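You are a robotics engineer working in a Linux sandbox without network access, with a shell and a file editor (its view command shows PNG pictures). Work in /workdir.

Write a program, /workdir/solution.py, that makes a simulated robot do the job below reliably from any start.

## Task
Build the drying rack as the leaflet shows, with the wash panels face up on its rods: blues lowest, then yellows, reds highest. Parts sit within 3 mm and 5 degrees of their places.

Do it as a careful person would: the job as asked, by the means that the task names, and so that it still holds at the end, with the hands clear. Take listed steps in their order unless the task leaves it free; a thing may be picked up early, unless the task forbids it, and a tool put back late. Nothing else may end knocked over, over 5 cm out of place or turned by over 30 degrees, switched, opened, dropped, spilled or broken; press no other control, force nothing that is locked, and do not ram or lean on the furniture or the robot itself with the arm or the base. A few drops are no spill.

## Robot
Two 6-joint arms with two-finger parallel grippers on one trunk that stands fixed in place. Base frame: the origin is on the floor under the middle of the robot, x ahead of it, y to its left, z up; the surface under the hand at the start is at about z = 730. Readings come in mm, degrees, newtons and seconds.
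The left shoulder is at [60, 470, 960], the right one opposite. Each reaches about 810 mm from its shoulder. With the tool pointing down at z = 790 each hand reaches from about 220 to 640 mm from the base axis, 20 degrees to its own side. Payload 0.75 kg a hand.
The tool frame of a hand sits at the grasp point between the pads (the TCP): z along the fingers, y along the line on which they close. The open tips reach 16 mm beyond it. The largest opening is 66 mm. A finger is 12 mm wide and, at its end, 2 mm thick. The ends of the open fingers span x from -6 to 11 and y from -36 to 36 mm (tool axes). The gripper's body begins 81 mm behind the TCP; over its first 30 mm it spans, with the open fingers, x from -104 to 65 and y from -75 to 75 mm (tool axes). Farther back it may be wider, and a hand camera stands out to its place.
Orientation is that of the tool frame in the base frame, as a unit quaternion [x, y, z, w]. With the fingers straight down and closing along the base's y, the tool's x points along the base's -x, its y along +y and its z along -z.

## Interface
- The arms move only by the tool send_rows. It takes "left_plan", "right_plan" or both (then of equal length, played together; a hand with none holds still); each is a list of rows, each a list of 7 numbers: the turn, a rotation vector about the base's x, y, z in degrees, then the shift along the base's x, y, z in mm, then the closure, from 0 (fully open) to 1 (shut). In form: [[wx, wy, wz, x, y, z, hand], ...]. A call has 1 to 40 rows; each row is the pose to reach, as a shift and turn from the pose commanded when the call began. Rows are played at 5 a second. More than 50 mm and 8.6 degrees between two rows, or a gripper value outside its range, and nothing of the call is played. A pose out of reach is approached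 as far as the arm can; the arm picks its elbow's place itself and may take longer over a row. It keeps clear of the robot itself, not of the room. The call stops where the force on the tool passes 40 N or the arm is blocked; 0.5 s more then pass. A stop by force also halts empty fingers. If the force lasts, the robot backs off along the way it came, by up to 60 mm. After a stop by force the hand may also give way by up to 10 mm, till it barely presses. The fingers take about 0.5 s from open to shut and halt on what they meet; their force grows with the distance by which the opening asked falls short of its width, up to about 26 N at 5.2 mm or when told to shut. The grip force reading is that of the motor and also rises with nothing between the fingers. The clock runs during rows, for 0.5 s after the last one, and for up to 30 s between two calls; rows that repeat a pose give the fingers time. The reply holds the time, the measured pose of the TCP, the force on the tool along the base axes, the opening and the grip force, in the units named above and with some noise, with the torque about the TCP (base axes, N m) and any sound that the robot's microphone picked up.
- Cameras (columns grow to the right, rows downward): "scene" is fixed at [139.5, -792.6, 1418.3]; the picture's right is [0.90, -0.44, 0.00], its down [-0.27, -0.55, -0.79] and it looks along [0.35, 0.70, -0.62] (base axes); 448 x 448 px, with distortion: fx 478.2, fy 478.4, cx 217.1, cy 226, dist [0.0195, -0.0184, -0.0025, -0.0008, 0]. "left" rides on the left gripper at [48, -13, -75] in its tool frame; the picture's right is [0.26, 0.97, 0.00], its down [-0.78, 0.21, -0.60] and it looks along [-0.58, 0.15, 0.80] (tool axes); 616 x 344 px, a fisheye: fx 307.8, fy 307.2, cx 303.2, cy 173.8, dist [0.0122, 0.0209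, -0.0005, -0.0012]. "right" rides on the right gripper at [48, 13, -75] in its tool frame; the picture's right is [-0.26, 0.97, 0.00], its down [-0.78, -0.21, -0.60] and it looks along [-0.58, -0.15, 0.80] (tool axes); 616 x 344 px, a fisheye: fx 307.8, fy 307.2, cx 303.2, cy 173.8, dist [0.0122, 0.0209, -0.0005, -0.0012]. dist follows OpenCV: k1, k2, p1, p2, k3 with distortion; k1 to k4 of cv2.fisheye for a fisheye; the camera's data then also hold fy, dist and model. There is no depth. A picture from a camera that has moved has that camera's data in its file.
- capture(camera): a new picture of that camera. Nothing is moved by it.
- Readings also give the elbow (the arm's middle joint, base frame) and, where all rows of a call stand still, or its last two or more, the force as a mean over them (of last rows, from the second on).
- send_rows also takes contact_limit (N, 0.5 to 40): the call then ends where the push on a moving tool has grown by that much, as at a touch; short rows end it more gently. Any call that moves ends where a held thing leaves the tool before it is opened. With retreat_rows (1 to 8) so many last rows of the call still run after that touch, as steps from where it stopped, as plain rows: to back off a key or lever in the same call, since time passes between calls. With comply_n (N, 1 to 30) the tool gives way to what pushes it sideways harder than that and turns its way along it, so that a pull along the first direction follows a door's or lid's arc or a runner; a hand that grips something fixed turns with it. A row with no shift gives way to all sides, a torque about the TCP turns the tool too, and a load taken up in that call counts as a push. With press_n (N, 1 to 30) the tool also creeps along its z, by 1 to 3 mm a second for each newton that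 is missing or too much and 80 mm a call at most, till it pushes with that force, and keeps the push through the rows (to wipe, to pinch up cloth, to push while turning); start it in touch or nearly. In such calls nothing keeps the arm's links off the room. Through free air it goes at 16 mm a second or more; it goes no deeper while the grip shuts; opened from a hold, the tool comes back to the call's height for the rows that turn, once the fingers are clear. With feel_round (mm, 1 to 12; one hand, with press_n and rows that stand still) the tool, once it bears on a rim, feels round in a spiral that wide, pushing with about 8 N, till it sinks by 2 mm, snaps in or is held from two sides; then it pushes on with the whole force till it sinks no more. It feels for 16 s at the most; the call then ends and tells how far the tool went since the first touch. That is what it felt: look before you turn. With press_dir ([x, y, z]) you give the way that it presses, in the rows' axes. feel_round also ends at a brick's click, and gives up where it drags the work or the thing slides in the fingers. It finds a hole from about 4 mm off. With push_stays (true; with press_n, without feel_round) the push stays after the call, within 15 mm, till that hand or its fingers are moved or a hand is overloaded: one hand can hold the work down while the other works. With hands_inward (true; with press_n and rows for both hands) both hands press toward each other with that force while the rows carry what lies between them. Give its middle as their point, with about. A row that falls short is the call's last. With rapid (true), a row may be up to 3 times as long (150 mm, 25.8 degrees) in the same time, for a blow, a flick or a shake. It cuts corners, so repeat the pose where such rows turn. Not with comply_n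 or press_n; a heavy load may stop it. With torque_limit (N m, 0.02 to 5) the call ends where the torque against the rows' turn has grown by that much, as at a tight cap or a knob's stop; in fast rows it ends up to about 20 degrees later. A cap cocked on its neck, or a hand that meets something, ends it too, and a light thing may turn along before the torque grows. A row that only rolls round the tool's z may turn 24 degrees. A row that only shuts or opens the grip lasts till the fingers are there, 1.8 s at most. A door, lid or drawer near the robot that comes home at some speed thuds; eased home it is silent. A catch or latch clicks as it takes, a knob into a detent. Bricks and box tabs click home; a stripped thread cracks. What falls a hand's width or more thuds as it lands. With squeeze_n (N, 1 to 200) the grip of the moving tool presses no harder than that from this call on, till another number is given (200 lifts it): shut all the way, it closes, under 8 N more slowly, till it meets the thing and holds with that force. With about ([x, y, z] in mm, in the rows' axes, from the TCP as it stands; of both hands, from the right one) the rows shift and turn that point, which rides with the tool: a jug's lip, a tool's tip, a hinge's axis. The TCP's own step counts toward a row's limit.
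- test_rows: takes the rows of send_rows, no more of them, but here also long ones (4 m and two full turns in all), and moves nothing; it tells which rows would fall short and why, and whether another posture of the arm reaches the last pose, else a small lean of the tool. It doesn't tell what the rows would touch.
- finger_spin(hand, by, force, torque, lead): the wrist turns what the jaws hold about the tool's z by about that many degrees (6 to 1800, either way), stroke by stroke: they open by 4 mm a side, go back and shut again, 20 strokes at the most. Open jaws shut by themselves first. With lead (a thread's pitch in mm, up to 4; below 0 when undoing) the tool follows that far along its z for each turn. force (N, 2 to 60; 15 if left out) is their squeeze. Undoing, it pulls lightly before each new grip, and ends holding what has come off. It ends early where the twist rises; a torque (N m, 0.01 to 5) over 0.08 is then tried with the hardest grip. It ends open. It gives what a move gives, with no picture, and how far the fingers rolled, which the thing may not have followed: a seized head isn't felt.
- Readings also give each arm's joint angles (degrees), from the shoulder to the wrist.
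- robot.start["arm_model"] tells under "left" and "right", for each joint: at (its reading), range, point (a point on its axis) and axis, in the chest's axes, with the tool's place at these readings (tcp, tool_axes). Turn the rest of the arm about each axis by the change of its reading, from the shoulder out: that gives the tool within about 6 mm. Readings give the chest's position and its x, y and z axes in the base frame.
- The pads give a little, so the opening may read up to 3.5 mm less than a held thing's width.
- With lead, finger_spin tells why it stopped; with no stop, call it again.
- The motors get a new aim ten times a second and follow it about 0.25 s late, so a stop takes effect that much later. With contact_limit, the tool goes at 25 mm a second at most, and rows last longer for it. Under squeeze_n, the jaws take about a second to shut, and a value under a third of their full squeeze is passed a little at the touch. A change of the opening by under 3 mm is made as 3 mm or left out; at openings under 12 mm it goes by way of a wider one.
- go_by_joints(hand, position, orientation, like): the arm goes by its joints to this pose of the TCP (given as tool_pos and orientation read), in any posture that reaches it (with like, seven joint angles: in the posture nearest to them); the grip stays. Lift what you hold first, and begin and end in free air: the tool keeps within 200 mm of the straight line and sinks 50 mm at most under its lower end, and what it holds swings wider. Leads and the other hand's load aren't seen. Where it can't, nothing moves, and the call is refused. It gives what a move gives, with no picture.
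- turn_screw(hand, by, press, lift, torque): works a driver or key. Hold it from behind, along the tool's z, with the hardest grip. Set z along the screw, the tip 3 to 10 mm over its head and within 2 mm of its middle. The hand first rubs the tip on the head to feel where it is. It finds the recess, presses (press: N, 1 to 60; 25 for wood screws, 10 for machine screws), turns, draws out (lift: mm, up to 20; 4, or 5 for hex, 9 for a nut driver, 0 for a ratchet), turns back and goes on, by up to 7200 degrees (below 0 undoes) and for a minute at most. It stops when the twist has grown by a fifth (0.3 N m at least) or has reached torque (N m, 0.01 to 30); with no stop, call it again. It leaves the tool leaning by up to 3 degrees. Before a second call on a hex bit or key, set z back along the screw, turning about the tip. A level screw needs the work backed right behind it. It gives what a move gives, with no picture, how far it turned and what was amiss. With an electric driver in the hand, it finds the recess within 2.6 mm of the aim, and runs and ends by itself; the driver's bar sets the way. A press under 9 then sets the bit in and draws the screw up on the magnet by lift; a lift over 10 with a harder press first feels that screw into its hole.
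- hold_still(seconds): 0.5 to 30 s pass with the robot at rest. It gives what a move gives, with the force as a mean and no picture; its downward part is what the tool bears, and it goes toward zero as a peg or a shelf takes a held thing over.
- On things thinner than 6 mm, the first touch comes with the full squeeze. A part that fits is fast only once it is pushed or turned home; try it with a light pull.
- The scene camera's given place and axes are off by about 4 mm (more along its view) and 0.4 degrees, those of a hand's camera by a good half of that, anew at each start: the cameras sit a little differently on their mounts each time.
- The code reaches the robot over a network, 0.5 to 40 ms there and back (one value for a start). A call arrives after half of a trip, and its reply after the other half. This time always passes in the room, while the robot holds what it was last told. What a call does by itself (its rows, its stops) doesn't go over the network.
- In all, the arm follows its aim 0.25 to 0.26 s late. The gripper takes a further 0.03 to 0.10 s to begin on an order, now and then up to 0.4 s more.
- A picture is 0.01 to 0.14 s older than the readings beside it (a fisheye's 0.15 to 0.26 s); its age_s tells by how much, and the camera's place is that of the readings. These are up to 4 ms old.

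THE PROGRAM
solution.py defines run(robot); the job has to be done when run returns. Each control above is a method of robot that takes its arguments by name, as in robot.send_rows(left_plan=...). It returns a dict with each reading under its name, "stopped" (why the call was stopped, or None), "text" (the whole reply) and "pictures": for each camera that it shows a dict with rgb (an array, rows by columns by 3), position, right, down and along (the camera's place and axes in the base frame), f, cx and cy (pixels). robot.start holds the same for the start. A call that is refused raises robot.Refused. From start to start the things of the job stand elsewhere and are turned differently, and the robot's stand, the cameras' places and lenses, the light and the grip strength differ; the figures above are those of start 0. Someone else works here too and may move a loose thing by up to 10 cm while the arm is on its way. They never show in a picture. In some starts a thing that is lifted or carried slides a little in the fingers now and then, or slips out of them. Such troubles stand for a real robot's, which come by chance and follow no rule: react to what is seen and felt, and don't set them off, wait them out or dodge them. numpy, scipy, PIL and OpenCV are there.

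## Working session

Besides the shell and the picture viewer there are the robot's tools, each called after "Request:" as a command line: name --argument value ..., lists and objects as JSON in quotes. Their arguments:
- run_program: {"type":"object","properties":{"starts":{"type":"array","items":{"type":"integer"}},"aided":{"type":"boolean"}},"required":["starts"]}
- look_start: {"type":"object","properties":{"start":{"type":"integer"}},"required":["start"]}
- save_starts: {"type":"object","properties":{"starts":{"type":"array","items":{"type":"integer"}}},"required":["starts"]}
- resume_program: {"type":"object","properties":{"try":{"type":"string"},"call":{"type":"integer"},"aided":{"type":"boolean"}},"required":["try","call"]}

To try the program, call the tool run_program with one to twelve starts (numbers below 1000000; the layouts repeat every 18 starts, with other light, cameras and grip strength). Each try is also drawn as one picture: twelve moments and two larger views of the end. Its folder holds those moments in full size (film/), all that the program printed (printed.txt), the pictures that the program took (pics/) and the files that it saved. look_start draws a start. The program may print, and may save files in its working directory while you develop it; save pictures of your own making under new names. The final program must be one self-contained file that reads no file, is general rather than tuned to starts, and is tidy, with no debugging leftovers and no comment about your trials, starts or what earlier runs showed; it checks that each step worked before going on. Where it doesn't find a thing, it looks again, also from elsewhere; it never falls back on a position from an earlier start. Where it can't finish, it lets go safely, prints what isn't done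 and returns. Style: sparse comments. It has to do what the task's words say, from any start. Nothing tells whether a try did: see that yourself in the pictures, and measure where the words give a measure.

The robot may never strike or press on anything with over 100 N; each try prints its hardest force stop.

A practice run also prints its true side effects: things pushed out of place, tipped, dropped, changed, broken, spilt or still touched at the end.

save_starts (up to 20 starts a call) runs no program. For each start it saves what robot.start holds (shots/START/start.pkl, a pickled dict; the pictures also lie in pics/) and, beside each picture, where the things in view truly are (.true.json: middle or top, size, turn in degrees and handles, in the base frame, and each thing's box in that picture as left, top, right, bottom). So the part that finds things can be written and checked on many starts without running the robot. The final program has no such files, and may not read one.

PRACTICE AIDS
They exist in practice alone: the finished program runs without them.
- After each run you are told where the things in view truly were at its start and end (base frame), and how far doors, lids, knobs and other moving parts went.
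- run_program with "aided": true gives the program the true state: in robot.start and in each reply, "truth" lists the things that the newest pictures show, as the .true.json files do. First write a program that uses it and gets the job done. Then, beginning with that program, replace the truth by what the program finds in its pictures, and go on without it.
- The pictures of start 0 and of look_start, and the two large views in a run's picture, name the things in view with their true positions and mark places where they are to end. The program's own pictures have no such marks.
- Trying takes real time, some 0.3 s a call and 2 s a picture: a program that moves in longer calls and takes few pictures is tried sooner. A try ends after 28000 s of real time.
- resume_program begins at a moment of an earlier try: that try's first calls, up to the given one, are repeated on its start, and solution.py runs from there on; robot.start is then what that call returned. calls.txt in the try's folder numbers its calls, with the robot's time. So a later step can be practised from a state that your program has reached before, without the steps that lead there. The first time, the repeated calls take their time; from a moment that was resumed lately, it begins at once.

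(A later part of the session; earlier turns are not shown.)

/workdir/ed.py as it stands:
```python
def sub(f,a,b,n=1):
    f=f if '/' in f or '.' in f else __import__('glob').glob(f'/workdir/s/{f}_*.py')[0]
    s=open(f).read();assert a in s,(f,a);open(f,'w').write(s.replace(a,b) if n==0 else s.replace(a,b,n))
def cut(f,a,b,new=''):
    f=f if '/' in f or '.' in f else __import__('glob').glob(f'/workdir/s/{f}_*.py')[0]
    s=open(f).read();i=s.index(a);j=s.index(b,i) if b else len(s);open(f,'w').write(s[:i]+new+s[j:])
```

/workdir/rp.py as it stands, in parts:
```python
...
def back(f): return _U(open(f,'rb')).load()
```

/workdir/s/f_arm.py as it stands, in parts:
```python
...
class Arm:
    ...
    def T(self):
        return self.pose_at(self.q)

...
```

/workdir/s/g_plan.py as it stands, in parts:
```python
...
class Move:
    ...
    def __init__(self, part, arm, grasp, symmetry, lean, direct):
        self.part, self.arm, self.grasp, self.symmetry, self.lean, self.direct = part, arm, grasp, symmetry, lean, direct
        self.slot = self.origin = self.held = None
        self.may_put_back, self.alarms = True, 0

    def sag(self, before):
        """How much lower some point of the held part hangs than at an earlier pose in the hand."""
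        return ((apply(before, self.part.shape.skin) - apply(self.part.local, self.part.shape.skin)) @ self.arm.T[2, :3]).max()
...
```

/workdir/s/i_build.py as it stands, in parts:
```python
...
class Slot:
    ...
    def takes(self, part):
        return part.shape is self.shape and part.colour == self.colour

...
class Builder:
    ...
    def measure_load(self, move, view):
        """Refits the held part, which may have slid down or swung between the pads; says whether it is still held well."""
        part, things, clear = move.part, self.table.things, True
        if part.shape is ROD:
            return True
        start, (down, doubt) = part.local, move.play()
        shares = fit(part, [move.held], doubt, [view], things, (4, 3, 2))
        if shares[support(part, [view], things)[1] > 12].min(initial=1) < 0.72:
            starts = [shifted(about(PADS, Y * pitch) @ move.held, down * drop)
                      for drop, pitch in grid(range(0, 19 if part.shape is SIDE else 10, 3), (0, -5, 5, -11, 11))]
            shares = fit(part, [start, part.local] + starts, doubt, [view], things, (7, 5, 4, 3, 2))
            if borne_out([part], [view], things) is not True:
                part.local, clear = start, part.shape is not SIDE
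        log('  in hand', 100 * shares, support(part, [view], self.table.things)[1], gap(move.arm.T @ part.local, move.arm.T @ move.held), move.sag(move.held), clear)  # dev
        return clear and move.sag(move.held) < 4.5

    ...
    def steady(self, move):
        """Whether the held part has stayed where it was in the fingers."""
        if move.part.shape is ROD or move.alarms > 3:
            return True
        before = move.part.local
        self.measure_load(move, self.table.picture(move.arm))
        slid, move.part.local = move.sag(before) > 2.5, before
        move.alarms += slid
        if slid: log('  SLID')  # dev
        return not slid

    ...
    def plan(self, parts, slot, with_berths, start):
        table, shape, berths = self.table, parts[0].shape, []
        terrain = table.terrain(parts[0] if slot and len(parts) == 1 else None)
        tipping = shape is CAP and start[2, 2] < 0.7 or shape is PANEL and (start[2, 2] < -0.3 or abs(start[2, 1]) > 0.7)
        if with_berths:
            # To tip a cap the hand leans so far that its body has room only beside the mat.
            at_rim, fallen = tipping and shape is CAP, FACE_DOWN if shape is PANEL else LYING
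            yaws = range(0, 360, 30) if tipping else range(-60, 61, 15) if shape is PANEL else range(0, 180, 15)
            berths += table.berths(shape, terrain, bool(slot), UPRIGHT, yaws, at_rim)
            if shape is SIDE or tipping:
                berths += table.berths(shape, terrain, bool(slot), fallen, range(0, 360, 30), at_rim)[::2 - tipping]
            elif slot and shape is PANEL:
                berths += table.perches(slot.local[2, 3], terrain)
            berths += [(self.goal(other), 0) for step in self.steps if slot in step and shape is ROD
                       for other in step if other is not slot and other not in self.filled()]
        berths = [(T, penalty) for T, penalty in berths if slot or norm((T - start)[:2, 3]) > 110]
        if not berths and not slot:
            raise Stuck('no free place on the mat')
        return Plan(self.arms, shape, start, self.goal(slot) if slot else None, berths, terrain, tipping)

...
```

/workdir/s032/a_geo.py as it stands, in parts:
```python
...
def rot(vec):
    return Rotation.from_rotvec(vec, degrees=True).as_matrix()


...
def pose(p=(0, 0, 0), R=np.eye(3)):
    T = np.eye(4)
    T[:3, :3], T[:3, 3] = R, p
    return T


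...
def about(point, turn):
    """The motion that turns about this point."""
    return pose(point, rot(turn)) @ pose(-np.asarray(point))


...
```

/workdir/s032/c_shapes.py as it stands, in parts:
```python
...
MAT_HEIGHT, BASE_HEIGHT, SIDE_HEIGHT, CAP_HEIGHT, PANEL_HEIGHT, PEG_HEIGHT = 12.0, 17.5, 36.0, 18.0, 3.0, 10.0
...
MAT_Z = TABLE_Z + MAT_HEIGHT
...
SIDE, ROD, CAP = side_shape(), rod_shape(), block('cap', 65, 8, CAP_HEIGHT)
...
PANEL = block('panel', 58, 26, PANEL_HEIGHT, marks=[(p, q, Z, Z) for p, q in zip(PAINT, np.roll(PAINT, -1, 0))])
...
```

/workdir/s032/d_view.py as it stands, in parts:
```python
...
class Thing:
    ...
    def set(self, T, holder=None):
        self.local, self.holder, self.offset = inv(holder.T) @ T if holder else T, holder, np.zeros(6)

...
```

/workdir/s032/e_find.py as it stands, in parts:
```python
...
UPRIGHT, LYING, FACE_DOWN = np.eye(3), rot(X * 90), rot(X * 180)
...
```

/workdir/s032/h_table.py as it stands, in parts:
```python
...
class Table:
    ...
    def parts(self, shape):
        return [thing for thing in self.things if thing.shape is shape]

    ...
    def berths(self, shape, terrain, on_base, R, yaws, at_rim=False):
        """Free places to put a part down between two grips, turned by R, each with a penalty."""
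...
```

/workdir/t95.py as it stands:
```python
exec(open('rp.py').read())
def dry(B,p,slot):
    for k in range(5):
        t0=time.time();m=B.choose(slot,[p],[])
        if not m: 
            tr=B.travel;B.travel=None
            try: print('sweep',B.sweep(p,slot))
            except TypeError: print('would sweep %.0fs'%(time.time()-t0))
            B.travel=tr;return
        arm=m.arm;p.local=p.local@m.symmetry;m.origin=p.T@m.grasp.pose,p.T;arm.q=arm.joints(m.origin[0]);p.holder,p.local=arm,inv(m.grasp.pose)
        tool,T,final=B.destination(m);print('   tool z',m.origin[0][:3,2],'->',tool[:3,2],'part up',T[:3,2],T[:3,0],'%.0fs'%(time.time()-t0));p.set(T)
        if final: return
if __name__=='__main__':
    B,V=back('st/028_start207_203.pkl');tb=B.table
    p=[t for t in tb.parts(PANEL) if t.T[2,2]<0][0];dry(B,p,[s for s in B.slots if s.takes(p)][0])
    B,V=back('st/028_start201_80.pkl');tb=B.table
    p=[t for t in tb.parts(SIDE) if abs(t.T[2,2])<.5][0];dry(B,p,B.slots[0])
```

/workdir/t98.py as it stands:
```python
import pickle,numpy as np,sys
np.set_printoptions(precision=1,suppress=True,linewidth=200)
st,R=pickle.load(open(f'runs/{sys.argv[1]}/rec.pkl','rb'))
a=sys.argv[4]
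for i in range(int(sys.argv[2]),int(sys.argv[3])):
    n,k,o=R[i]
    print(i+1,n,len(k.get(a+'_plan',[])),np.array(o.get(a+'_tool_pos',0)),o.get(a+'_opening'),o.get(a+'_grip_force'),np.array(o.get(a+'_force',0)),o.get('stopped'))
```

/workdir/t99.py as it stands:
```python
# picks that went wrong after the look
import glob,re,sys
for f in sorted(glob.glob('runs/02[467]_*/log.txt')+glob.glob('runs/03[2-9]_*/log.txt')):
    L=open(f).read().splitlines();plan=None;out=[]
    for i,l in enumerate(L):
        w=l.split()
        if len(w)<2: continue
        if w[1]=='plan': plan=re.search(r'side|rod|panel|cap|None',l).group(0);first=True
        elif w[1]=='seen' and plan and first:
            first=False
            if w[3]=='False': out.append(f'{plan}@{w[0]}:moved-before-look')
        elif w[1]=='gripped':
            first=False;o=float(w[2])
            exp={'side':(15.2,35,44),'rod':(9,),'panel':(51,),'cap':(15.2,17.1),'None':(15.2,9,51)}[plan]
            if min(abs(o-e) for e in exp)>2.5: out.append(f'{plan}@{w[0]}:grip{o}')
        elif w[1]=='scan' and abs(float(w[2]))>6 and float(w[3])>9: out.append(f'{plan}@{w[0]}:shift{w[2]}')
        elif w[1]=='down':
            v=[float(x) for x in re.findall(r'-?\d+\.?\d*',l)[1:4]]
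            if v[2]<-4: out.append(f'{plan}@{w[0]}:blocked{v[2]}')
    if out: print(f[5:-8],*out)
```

```bash
cd /workdir && export OMP_NUM_THREADS=1; python mk.py dev && cat > t100.py <<'E'
exec(open('t95.py').read().split("if __name__")[0])
B,V=back('st/032_start97_716.pkl');tb=B.table
p=[t for t in tb.parts(PANEL) if t.colour=='rose'][0];slot=[s for s in B.slots if s.takes(p)][0]
print(p.T);T0=p.T;dry(B,p,slot)
for yaw,dx,dy,flip in ((40,0,-30,0),(90,0,-40,0),(0,0,0,180),(130,100,-40,180),(0,230,400,0)):
    p.set(pose(T0[:3,3]+[dx,dy,0],rot(Z*yaw)@T0[:3,:3])@about(PANEL.middle,X*flip));print('---',yaw,dx,dy,flip);dry(B,p,slot)
E
python t100.py 2>&1 | cut -c1-170
```

```text
2051 lines
[[   1.     0.     0.   319.4]
 [   0.     0.    -1.  -165.2]
 [  -0.     1.     0.   768.2]
 [   0.     0.     0.     1. ]]
plan the right rose panel, 124 mm up 11.9 False right from [ 319.4 -166.7  768.2] grasp [  3.   28.5   1.5 -90.    0.    0. ] 26
  to False 5.7 [ 313.9 -229.8  752. ]
   tool z [-0. -0. -1.] -> [ 0.  -0.8 -0.6] part up [-0.  0.  1.] [1. 0. 0.] 19s
plan the right rose panel, 124 mm up 15.0 True right from [ 313.9 -229.8  753.5] grasp [-15.    0.   11.9   0.  -22.    0. ] 66.0
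  to True 7.7 [454.9  21.  866.6]
   tool z [ 0.4  0.  -0.9] -> [ 0.4  0.  -0.9] part up [-0.  0.  1.] [1. 0. 0.] 0s
--- 40 0 -30 0
plan the right rose panel, 124 mm up 11.9 False right from [ 320.3 -196.3  768.2] grasp [  3.   28.5   1.5 -90.    0.    0. ] 26
  to False 5.7 [ 313.9 -229.8  752. ]
   tool z [-0. -0. -1.] -> [ 0.  -0.8 -0.6] part up [-0.  0.  1.] [1. 0. 0.] 19s
plan the right rose panel, 124 mm up 15.0 True right from [ 313.9 -229.8  753.5] grasp [-15.    0.   11.9   0.  -22.    0. ] 66.0
  to True 7.7 [454.9  21.  866.6]
   tool z [ 0.4  0.  -0.9] -> [ 0.4  0.  -0.9] part up [-0.  0.  1.] [1. 0. 0.] 0s
--- 90 0 -40 0
plan the right rose panel, 124 mm up 11.9 False right from [ 320.9 -205.1  768.2] grasp [  3.   28.5   1.5 -90.    0.    0. ] 26
  to False 5.7 [ 313.9 -229.8  752. ]
   tool z [ 0. -0. -1.] -> [ 0.  -0.8 -0.6] part up [-0.  0.  1.] [1. 0. 0.] 18s
plan the right rose panel, 124 mm up 15.0 True right from [ 313.9 -229.8  753.5] grasp [-15.    0.   11.9   0.  -22.    0. ] 66.0
  to True 7.7 [454.9  21.  866.6]
   tool z [ 0.4  0.  -0.9] -> [ 0.4  0.  -0.9] part up [-0.  0.  1.] [1. 0. 0.] 0s
--- 0 0 0 180
plan the right rose panel, 124 mm up 12.3 False right from [ 319.4 -166.7  768.2] grasp [  3.  -28.5   1.5  90.    0.    0. ] 26
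  to False 6.0 [ 466.  -314.2  752. ]
   tool z [-0. -0. -1.] -> [-0.   0.8 -0.6] part up [0. 0. 1.] [ 1.  0. -0.] 19s
plan the right rose panel, 124 mm up 14.9 True right from [ 466.  -314.2  753.5] grasp [-15.    0.   11.9   0.  -22.    0. ] 66.0
  to True 7.7 [454.9  21.  866.6]
   tool z [ 0.4  0.  -0.9] -> [ 0.4  0.  -0.9] part up [-0.  0.  1.] [1. 0. 0.] 0s
--- 130 100 -40 180
plan the right rose panel, 124 mm up 12.6 False right from [ 420.5 -204.2  768.2] grasp [  3.  -28.5   1.5  90.    0.    0. ] 26
  to False 6.0 [ 466.  -314.2  752. ]
   tool z [ 0. -0. -1.] -> [-0.   0.8 -0.6] part up [0. 0. 1.] [ 1.  0. -0.] 18s
plan the right rose panel, 124 mm up 14.9 True right from [ 466.  -314.2  753.5] grasp [-15.    0.   11.9   0.  -22.    0. ] 66.0
  to True 7.7 [454.9  21.  866.6]
   tool z [ 0.4  0.  -0.9] -> [ 0.4  0.  -0.9] part up [-0.  0.  1.] [1. 0. 0.] 0s
--- 0 230 400 0
plan the right rose panel, 124 mm up 19.3 False left from [549.4 233.3 768.2] grasp [-22.   28.5   1.5 -90.    0.    0. ] 26
  to False 7.2 [ 313.9 -229.8  752. ]
   tool z [-0. -0. -1.] -> [ 0.  -0.8 -0.6] part up [-0.  0.  1.] [1. 0. 0.] 18s
plan the right rose panel, 124 mm up 15.0 True right from [ 313.9 -229.8  753.5] grasp [-15.    0.   11.9   0.  -22.    0. ] 66.0
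  to True 7.7 [454.9  21.  866.6]
   tool z [ 0.4  0.  -0.9] -> [ 0.4  0.  -0.9] part up [-0.  0.  1.] [1. 0. 0.] 0s
```

```bash
cd /workdir && export OMP_NUM_THREADS=1 && cat > e25.py <<'E'
from ed import *
sub('i',"""            berths += table.berths(shape, terrain, bool(slot), UPRIGHT, yaws, at_rim)
""","""            berths += [(T, penalty) for T, penalty in table.berths(shape, terrain, bool(slot), UPRIGHT, yaws, at_rim)
                       if not tipping or T[2, 3] < MAT_Z + 1]
""")
E
python e25.py && python mk.py dev && sed -i 's/^for yaw,dx,dy,flip in .*/for yaw,dx,dy,flip in ((0,0,0,180),):/' t100.py && python t100.py 2>&1 | cut -c1-170 | tail -14 && python gen.py st/032_start97_716.pkl 3 && python mk.py dev "$(cat pr.txt)" && sed -n 715,720p runs/032_start97/calls.txt | cut -c1-100
```

```text
2052 lines
   tool z [-0. -0. -1.] -> [-0.8 -0.  -0.6] part up [-0. -0.  1.] [ 0. -1. -0.] 18s
plan the right rose panel, 124 mm up 28.3 False right from [ 390.  -285.   743.5] grasp [-11.    0.   17.1   0.    0.    0. ] 66.0
  to False 14.3 [ 465.8 -144.6  752. ]
   tool z [ 0.  0. -1.] -> [-0. -0. -1.] part up [0. 0. 1.] [ 1.  0. -0.] 12s
plan the right rose panel, 124 mm up 13.7 True right from [ 465.8 -144.6  753.5] grasp [ -2.8   0.   11.6   0.  -32.    0. ] 60.0
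  to True 4.5 [454.9  21.  866.6]
   tool z [ 0.5  0.  -0.8] -> [ 0.5  0.  -0.8] part up [-0.  0.  1.] [1. 0. 0.] 0s
--- 0 0 0 180
plan the right rose panel, 124 mm up 24.6 False right from [ 319.4 -166.7  768.2] grasp [  3.  -28.5   1.5  90.    0.    0. ] 26
  to False 18.3 [ 389.8 -189.5  742. ]
   tool z [-0. -0. -1.] -> [ 0.8  0.  -0.6] part up [-0. -0.  1.] [ 0. -1. -0.] 18s
plan the right rose panel, 124 mm up 24.5 True right from [ 389.8 -189.5  743.5] grasp [ -7.8   0.   19.6   0.  -32.    0. ] 66.0
  to True 4.4 [454.9  21.  866.6]
   tool z [ 0.  -0.5 -0.8] -> [ 0.5  0.  -0.8] part up [-0.  0.  1.] [1. 0. 0.] 7s
2068 lines
715 1510.5 s send_rows
716 1510.5 s capture
717 1524.6 s send_rows
718 1529.2 s send_rows
```

Request:
resume_program --try "032_start97" --call 716

```text
start 97: the program ran to its end; ended at 2022 s after 224 calls; force stops 0; side effects: none; picture: runs/033_start97/film.png
truly, at the start (base frame, mm): notched side middle [475.0, 220.0, 765.0], turned -90.0 degrees; rack rod middle [250.0, 340.0, 754.0], turned -90.0 degrees; ultramarine wash panel middle [314.0, -230.0, 753.0], turned -90.0 degrees; notched side middle [475.0, 268.0, 765.0], turned -90.0 degrees; rack rod middle [290.0, 340.0, 754.0], turned -90.0 degrees; phthalo blue wash panel middle [466.0, -145.0, 753.0], turned -90.0 degrees; notched side middle [475.0, 316.0, 765.0], turned -90.0 degrees; rack rod middle [330.0, 340.0, 754.0], turned -90.0 degrees; gamboge wash panel middle [314.0, -315.0, 753.0], turned -90.0 degrees; notched side middle [530.0, 368.0, 765.0], turned -97.0 degrees; rack rod middle [370.0, 340.0, 754.0], turned -90.0 degrees; lemon yellow wash panel middle [466.0, -230.0, 753.0], turned -90.0 degrees; notched side middle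 [475.0, 412.0, 765.0], turned -90.0 degrees; rack rod middle [250.0, 55.0, 754.0], turned -90.0 degrees; scarlet wash panel middle [466.0, -315.0, 753.0], turned -90.0 degrees; notched side middle [475.0, 460.0, 765.0], turned -90.0 degrees
truly, at the end (base frame, mm): notched side middle [455.0, 146.0, 783.0], turned -90.0 degrees; rack rod middle [427.0, 56.0, 862.0], turned -90.0 degrees; ultramarine wash panel middle [455.0, 92.0, 797.0], turned -89.0 degrees; notched side middle [455.0, -34.0, 783.0], turned 90.0 degrees; rack rod middle [483.0, 55.0, 862.0], turned -90.0 degrees; phthalo blue wash panel middle [456.0, 20.0, 797.0], turned -90.0 degrees; notched side middle [455.0, 146.0, 819.0], turned -90.0 degrees; rack rod middle [483.0, 56.0, 826.0], turned -90.0 degrees; gamboge wash panel middle [457.0, 90.0, 833.0], turned -91.0 degrees; notched side middle [455.0, 146.0, 855.0], turned -90.0 degrees; rack rod middle [427.0, 56.0, 826.0], turned -90.0 degrees; lemon yellow wash panel middle [455.0, 19.0, 833.0], turned -90.0 degrees; notched side middle [455.0, -34.0, 855.0], turned 90.0 degrees; rack rod middle [427.0, 56.0, 790.0], turned -90.0 degrees; scarlet wash panel middle [454.0, 90.0, 869.0], turned -90.0 degrees; notched side middle [455.0, -34.0, 819.0], turned 90.0 degrees
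```

```bash
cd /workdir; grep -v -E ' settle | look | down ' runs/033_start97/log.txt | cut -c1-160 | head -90
```

```text
0 plan the right rose panel, 124 mm up 23.8 False right from [ 319.4 -166.7  768.2] grasp [  3.   28.5   1.5 -90.    0.    0. ] 26
2   seen panel True [65.2 75. ] [67. 14.] [-0.6  0.3  0.   0.2 -0.  -0.3] [ 318.8 -164.8  768.2]
7   between panel True [56.6 87.5] [74. 14.] [-0.7 -0.1 -0.   0.   0.   0.1]
8   gripped 2.9 [ 0.1 -0.  -0.2  0.  -0.1 -0. ]
10   in hand [70.4 50. ] [25.  0.] [-0.1  0.1  0.2  0.1  0.2 -0.1] 0.1 True
10   scan -0.1 0.0 [70.4 50. ]
10   to False 17.6 [ 390. -285.  742.]
12   in hand [69. 50.] [27.  0.] [-5.8 -1.1 -5.2  0.3 -0.4 -0.3] 5.7 True
21   seen panel False [28.3  3.8] [136.  50.] [-1.3 -3.2 -0.   0.  -0.   0. ] [ 317.5 -168.1  768.2]
23   seen panel False [27.7 11.4] [265.  86.] [-0.4 -0.2  0.1  0.2 -0.1 -0.3] [ 318.4 -165.   768.3]
25   seen panel False [26.  12.5] [340.  86.] [-0.4 -0.2  0.2  0.1 -0.1 -0.2] [ 318.4 -165.1  768.4]
25 search panel [ 318.8 -166.3  768.2]
31   found panel [73.4 96.7] 85.0 [ 320.3 -194.3  750.2] [ 0.  -0.2 -1. ] True sure
31 panel rose 0.0 [ 320.3 -194.3  750.2]
33   seen panel True [78.2 83.3] [292. 100.] [ 0.1 -0.1 -0.  -0.   0.1  0. ] [ 320.4 -194.1  751.6]
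33   seen cap True [98.7 85.4] [75. 46.] [ 0.1  0.3 -0.4  0.1  0.   0. ] [337.5 -26.4 741.8]
33 plan the right rose panel, 124 mm up 50.4 False right from [ 320.4 -194.4  750.1] grasp [-25.   -0.  -14.1 180.    0.    0. ] 66.0
35   seen panel True [98.3 96.4] [57. 26.] [ 0.2 -0.  -0.1 -0.1  0.1 -0.1] [ 320.6 -194.1  751.4]
40   between panel True [98.3 97.7] [58. 41.] [ 0.1  0.1 -0.1 -0.1 -0.1 -0. ]
41   gripped 51.0 [ 1.3  0.5  0.9  0.4 -0.3 -0.3]
43   in hand [93.5 79.1] [44. 41.] [ 0.3  0.2 -0.3 -0.2 -0.3  0.1] 0.7 True
43   scan 0.4 8.0 [95.7 90.7]
43   to False 35.8 [ 465.8 -144.6  755. ]
45   in hand [97.9 90.7] [45. 41.] [ 0.   0.1 -0.5 -0.1 -0.2 -0. ] 0.7 True
45   to False 35.8 [ 465.8 -144.6  755. ]
47   in hand [97.8 69.8] [44. 41.] [ 0.   0.2 -0.  -0.  -0.4  0. ] 0.4 True
49   in hand [95.7 81.4] [45. 41.] [ 0.2  0.1  0.1 -0.2 -0.2 -0. ] 0.1 True
51   in hand [97.8 95.3] [44. 41.] [ 0.1 -0.1 -0.3 -0.3 -0.1 -0.1] 0.5 True
57   seen panel True [98.8 92.6] [81. 25.] [-1.2 -0.  -0.1  0.   0.1  0.5] [ 464.5 -144.6  754.9]
57   placed [ 464.5 -144.6  753.4]
57 plan the right rose panel, 124 mm up 31.8 False right from [ 464.5 -144.6  753.4] grasp [ -6.   -0.   -7.  161.8  -0.  -78.9] 66.0
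59   seen panel True [97.1 93.3] [33. 13.] [-0.1  0.1 -0.  -0.1 -0.1 -0.2] [ 464.4 -144.5  754.9]
63   between panel True [82.  58.1] [48. 41.] [ 0.3  0.6 -0.5  0.1 -0.1  0.4]
64   gripped 51.0 [-0.1 -1.3  0.1 -0.1  0.1 -0. ]
66   in hand [93.5 65.1] [29. 41.] [ 0.3  0.1 -0.3  0.1 -0.4  0.1] 0.7 True
66   scan 0.8 1.5 [93.5 67.4]
66   to False 17.2 [ 390. -285.  742.]
68   in hand [96.8 65.1] [29. 41.] [-0.3  0.2 -2.1  0.4  0.1 -0.1] 2.3 True
68   to False 17.2 [ 390. -285.  742.]
70   in hand [96.8 67.4] [29. 41.] [-0.4  0.2 -2.3  0.4  0.1  0.1] 2.5 True
72   in hand [96.7 67.4] [28. 41.] [-0.5  0.2 -2.   0.4  0.1 -0. ] 2.2 True
74   in hand [96.9 67.4] [30. 41.] [-0.3  0.1 -2.2  0.4  0.1  0.1] 2.4 True
78 search panel [ 390.  -285.   743.5]
84   found panel [97.7 77. ] 87.4 [ 387.4 -294.1  749.4] [ 0.1 -0.   1. ] True sure
84 panel rose 346.6 [ 387.4 -294.1  749.4]
86   seen panel True [96.3 76.8] [485. 226.] [-0. -0. -0. -0.  0.  0.] [ 387.2 -294.1  747.9]
86 plan the right rose panel, 124 mm up 25.8 True right from [ 387.4 -294.1  749.4] grasp [-18.    0.   19.5   0.  -22.    0. ] 66.0
88   seen panel True [97.8 96.2] [89. 24.] [ 0.   0.1  0.1 -0.   0.  -0. ] [ 387.2 -294.   748. ]
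93   between panel True [93.6 87.3] [107.  53.] [ 1.2  0.3 -0.1  0.  -0.  -0.1]
94   gripped 50.8 [-1.8 -2.5  1.3  0.1  0.  -0.1]
96   in hand [86.2 85.5] [92. 53.] [-0.6  0.   0.1 -0.2 -0.1 -1.2] 0.1 True
96   scan -0.0 4.5 [89.4 85.5]
96   to True 7.7 [455.9  21.8 866.6]
98   in hand [80.2 67.3] [94. 53.] [-0.6 -0.2 -0.4  0.1 -0.4 -1. ] 0.8 True
98   to True 7.6 [455.2  20.8 866.6]
100   in hand [80.  65.5] [93. 53.] [-1.  -0.3 -0.2  0.1 -0.1 -1.3] 0.3 True
102   in hand [81.9 70.9] [92. 53.] [-0.9 -0.5 -0.   0.1 -0.3 -1.2] 0.3 True
104   in hand [83.  70.9] [92. 53.] [-0.9 -0.5 -0.3  0.1 -0.1 -1.2] 0.4 True
106   in hand [81.9 69.1] [92. 53.] [-0.9 -0.3 -0.   0.1 -0.2 -1.3] 0.3 True
108   in hand [83.  67.3] [92. 53.] [-0.9 -0.5 -0.1  0.1 -0.3 -1.3] 0.3 True
110   in hand [85.4 74.5] [94. 53.] [-0.8 -0.3 -0.1  0.1 -0.1 -1.3] 0.3 True
112   in hand [87.2 67.3] [92. 53.] [-0.8 -0.4 -0.   0.1 -0.2 -1.2] 0.2 True
112   put [ 0.2 -0.2  4.5 -0.1  0.2 -0.2]
117   seen panel True [92.6 86.4] [134.  57.] [-0.2  0.8  0.5  0.3 -0.2 -0.4] [  1.1 -35.4 125. ]
117   seen side True [82.5 78.9] [55. 36.] [-0.1 -0.  -0.1  0.1 -0.1  0.5] [  0.4 -89.6  89.4]
117   seen rod None [124.5  51.9] [32. 31.] [ 0.1  0.   0.   0.  -0.   0. ] [ 28.   -1.7 119.5]
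117   seen rod None [117.1 109.3] [33. 24.] [ 0.1  0.   0.  -0.  -0.   0. ] [-27.9   0.3 119.5]
117   seen panel True [96.7 96.3] [120.  25.] [ 0.3  1.   0.2  0.1 -0.  -0.2] [  0.4  35.5 124.7]
122   seen rod True [129.  106.8] [67. 79.] [-0.2  0.8 -0.   0.  -0.  -0. ] [ 27.8  -1.  119.5]
122   seen rod True [123.2  82. ] [80. 74.] [-0.  -0.5  0.  -0.  -0.   0. ] [-28.   -0.2 119.5]
122   placed [ 0.5  0.6  0.5  0.3 -0.2 -0.4]
122 plan the left cap, 126 mm up 9.2 True left from [336.8 137.1 751. ] grasp [-39.    0.   20.9   0.  -12.    0. ] 38.0
124   seen cap True [97.7 90. ] [86.  8.] [-0.   0.9 -0.1  0.  -0.1  0.1] [336.8 138.  741.9]
131   between cap True [71.4 92.3] [96. 24.] [ 1.2 -1.  -0.2  0.1 -0.2 -0. ]
132   gripped 14.8 [-0.5  1.  -1.5  0.1 -0.  -0.4]
134   in hand [81.2 72.7] [30. 20.] [ 0.4 -0.1  0.7  0.5 -0.3  0.1] -0.0 True
134   scan 1.1 11.0 [96.9 90.9]
134   to True 1.3 [454.1 145.7 867.5]
136   in hand [93.9 77.3] [31. 20.] [ 0.1  0.5 -0.4  0.1 -0.1 -0.2] 0.6 True
136   to True 1.3 [453.8 145.8 867.5]
138   in hand [90.9 95.5] [31. 20.] [ 0.1  0.1 -0.2  0.2  0.2 -0.2] 0.4 True
140   in hand [93.9 95.5] [31. 20.] [ 0.7  0.5 -1.1  0.1 -0.7 -0.5] 1.9 True
142   in hand [87.9 77.3] [31. 20.] [ 0.2  0.1 -0.5 -0.1 -0.1 -0.2] 0.6 True
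144   in hand [90.9 81.8] [31. 20.] [ 0.1  0.1 -0.2  0.2 -0.2 -0.2] 0.5 True
144   put [-0.3 -0.5 14.4 -0.1  0.  -0.2]
146   caged [-0.2  0.7 -0.3  1.   0.2  0.2] [82.1 92. ] [82. 23.]
151   seen cap True [99.  92.3] [96. 24.] [-1.1  0.7 -0.1 -0.2  0.   0.6] [  0.1  90.4 125.4]
151   seen rod None [122.9  53.2] [14. 12.] [-0.1 -0.  -0.   0.  -0.   0. ] [-28.1  -0.2 119.5]
151   seen panel True [83.6 81.6] [108.  36.] [-0.4 -1.1 -0.  -0.1  0.  -0. ] [ -0.   34.4 124.5]
151   seen panel True [88.9 45. ] [25. 18.] [ 0.5 -0.4  0.   0.  -0.   0.3] [  1.6 -35.9 124.5]
```

View /workdir/runs/033_start97/film.png

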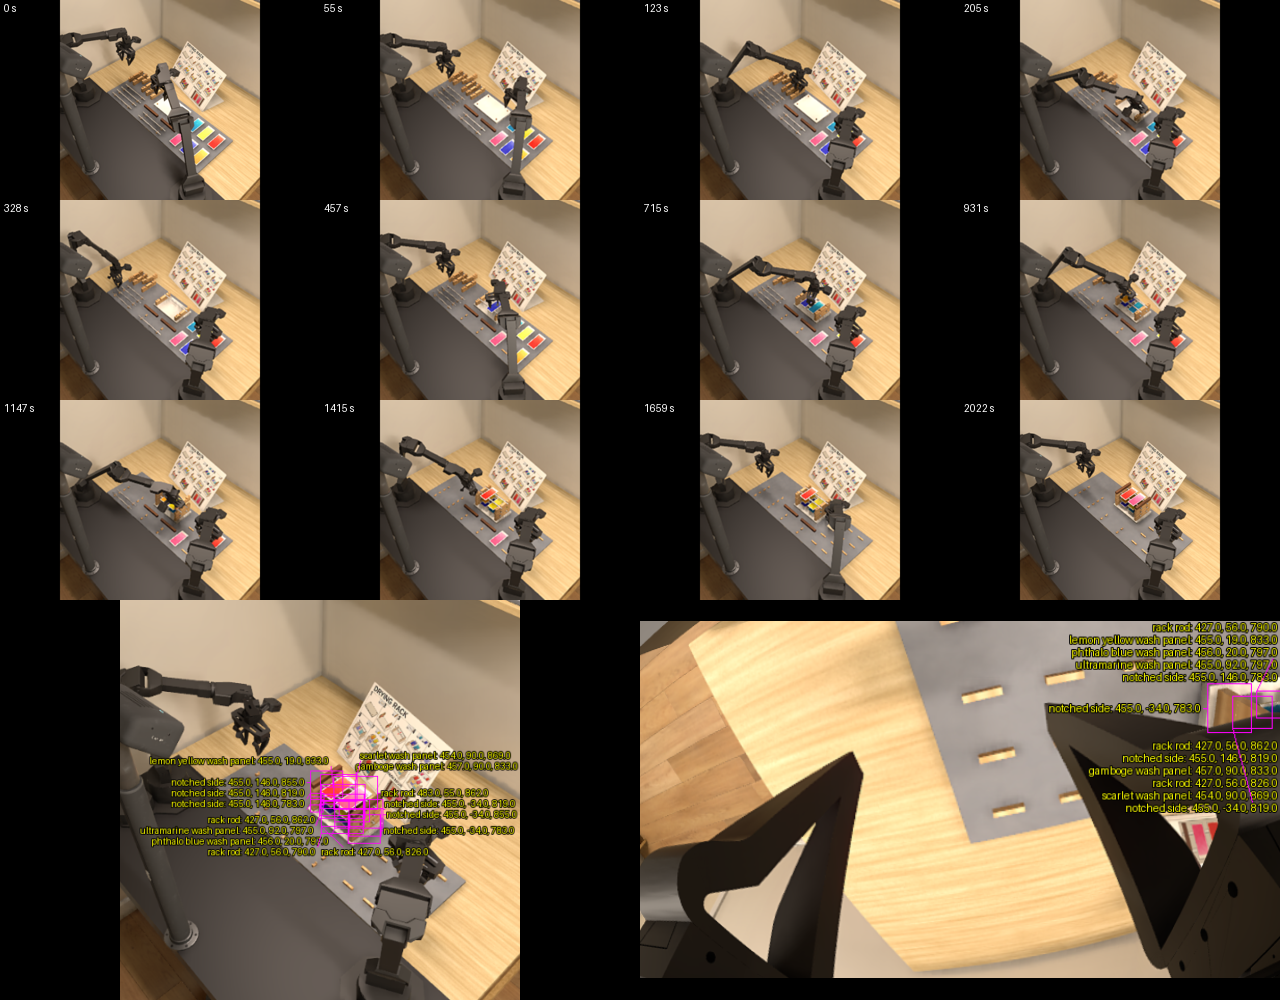

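```bash
cd /workdir && export OMP_NUM_THREADS=1 && cat > e26.py <<'E'
from ed import *
sub('g',"""        self.may_put_back, self.alarms = True, 0
""","""        self.may_put_back, self.alarms = True, 0
        # The camera can't tell how a rod, or a panel that it sees edge on, sits in the hand.
        self.blind = part.shape is ROD or grasp.width == PANEL_HEIGHT
""")
sub('i',"""        if part.shape is ROD:
            return True
        start, (down, doubt)""","""        if move.blind:
            return True
        start, (down, doubt)""")
sub('i',"if move.part.shape is ROD or move.alarms > 3:","if move.blind or move.alarms > 3:")
sub('i',"""        if part.shape is ROD:
            return 0
""","""        if move.blind:
            return 0
""")
E
python e26.py && python mk.py dev && rm -rf s034 && cp -r s s034
```

```text
2054 lines
```

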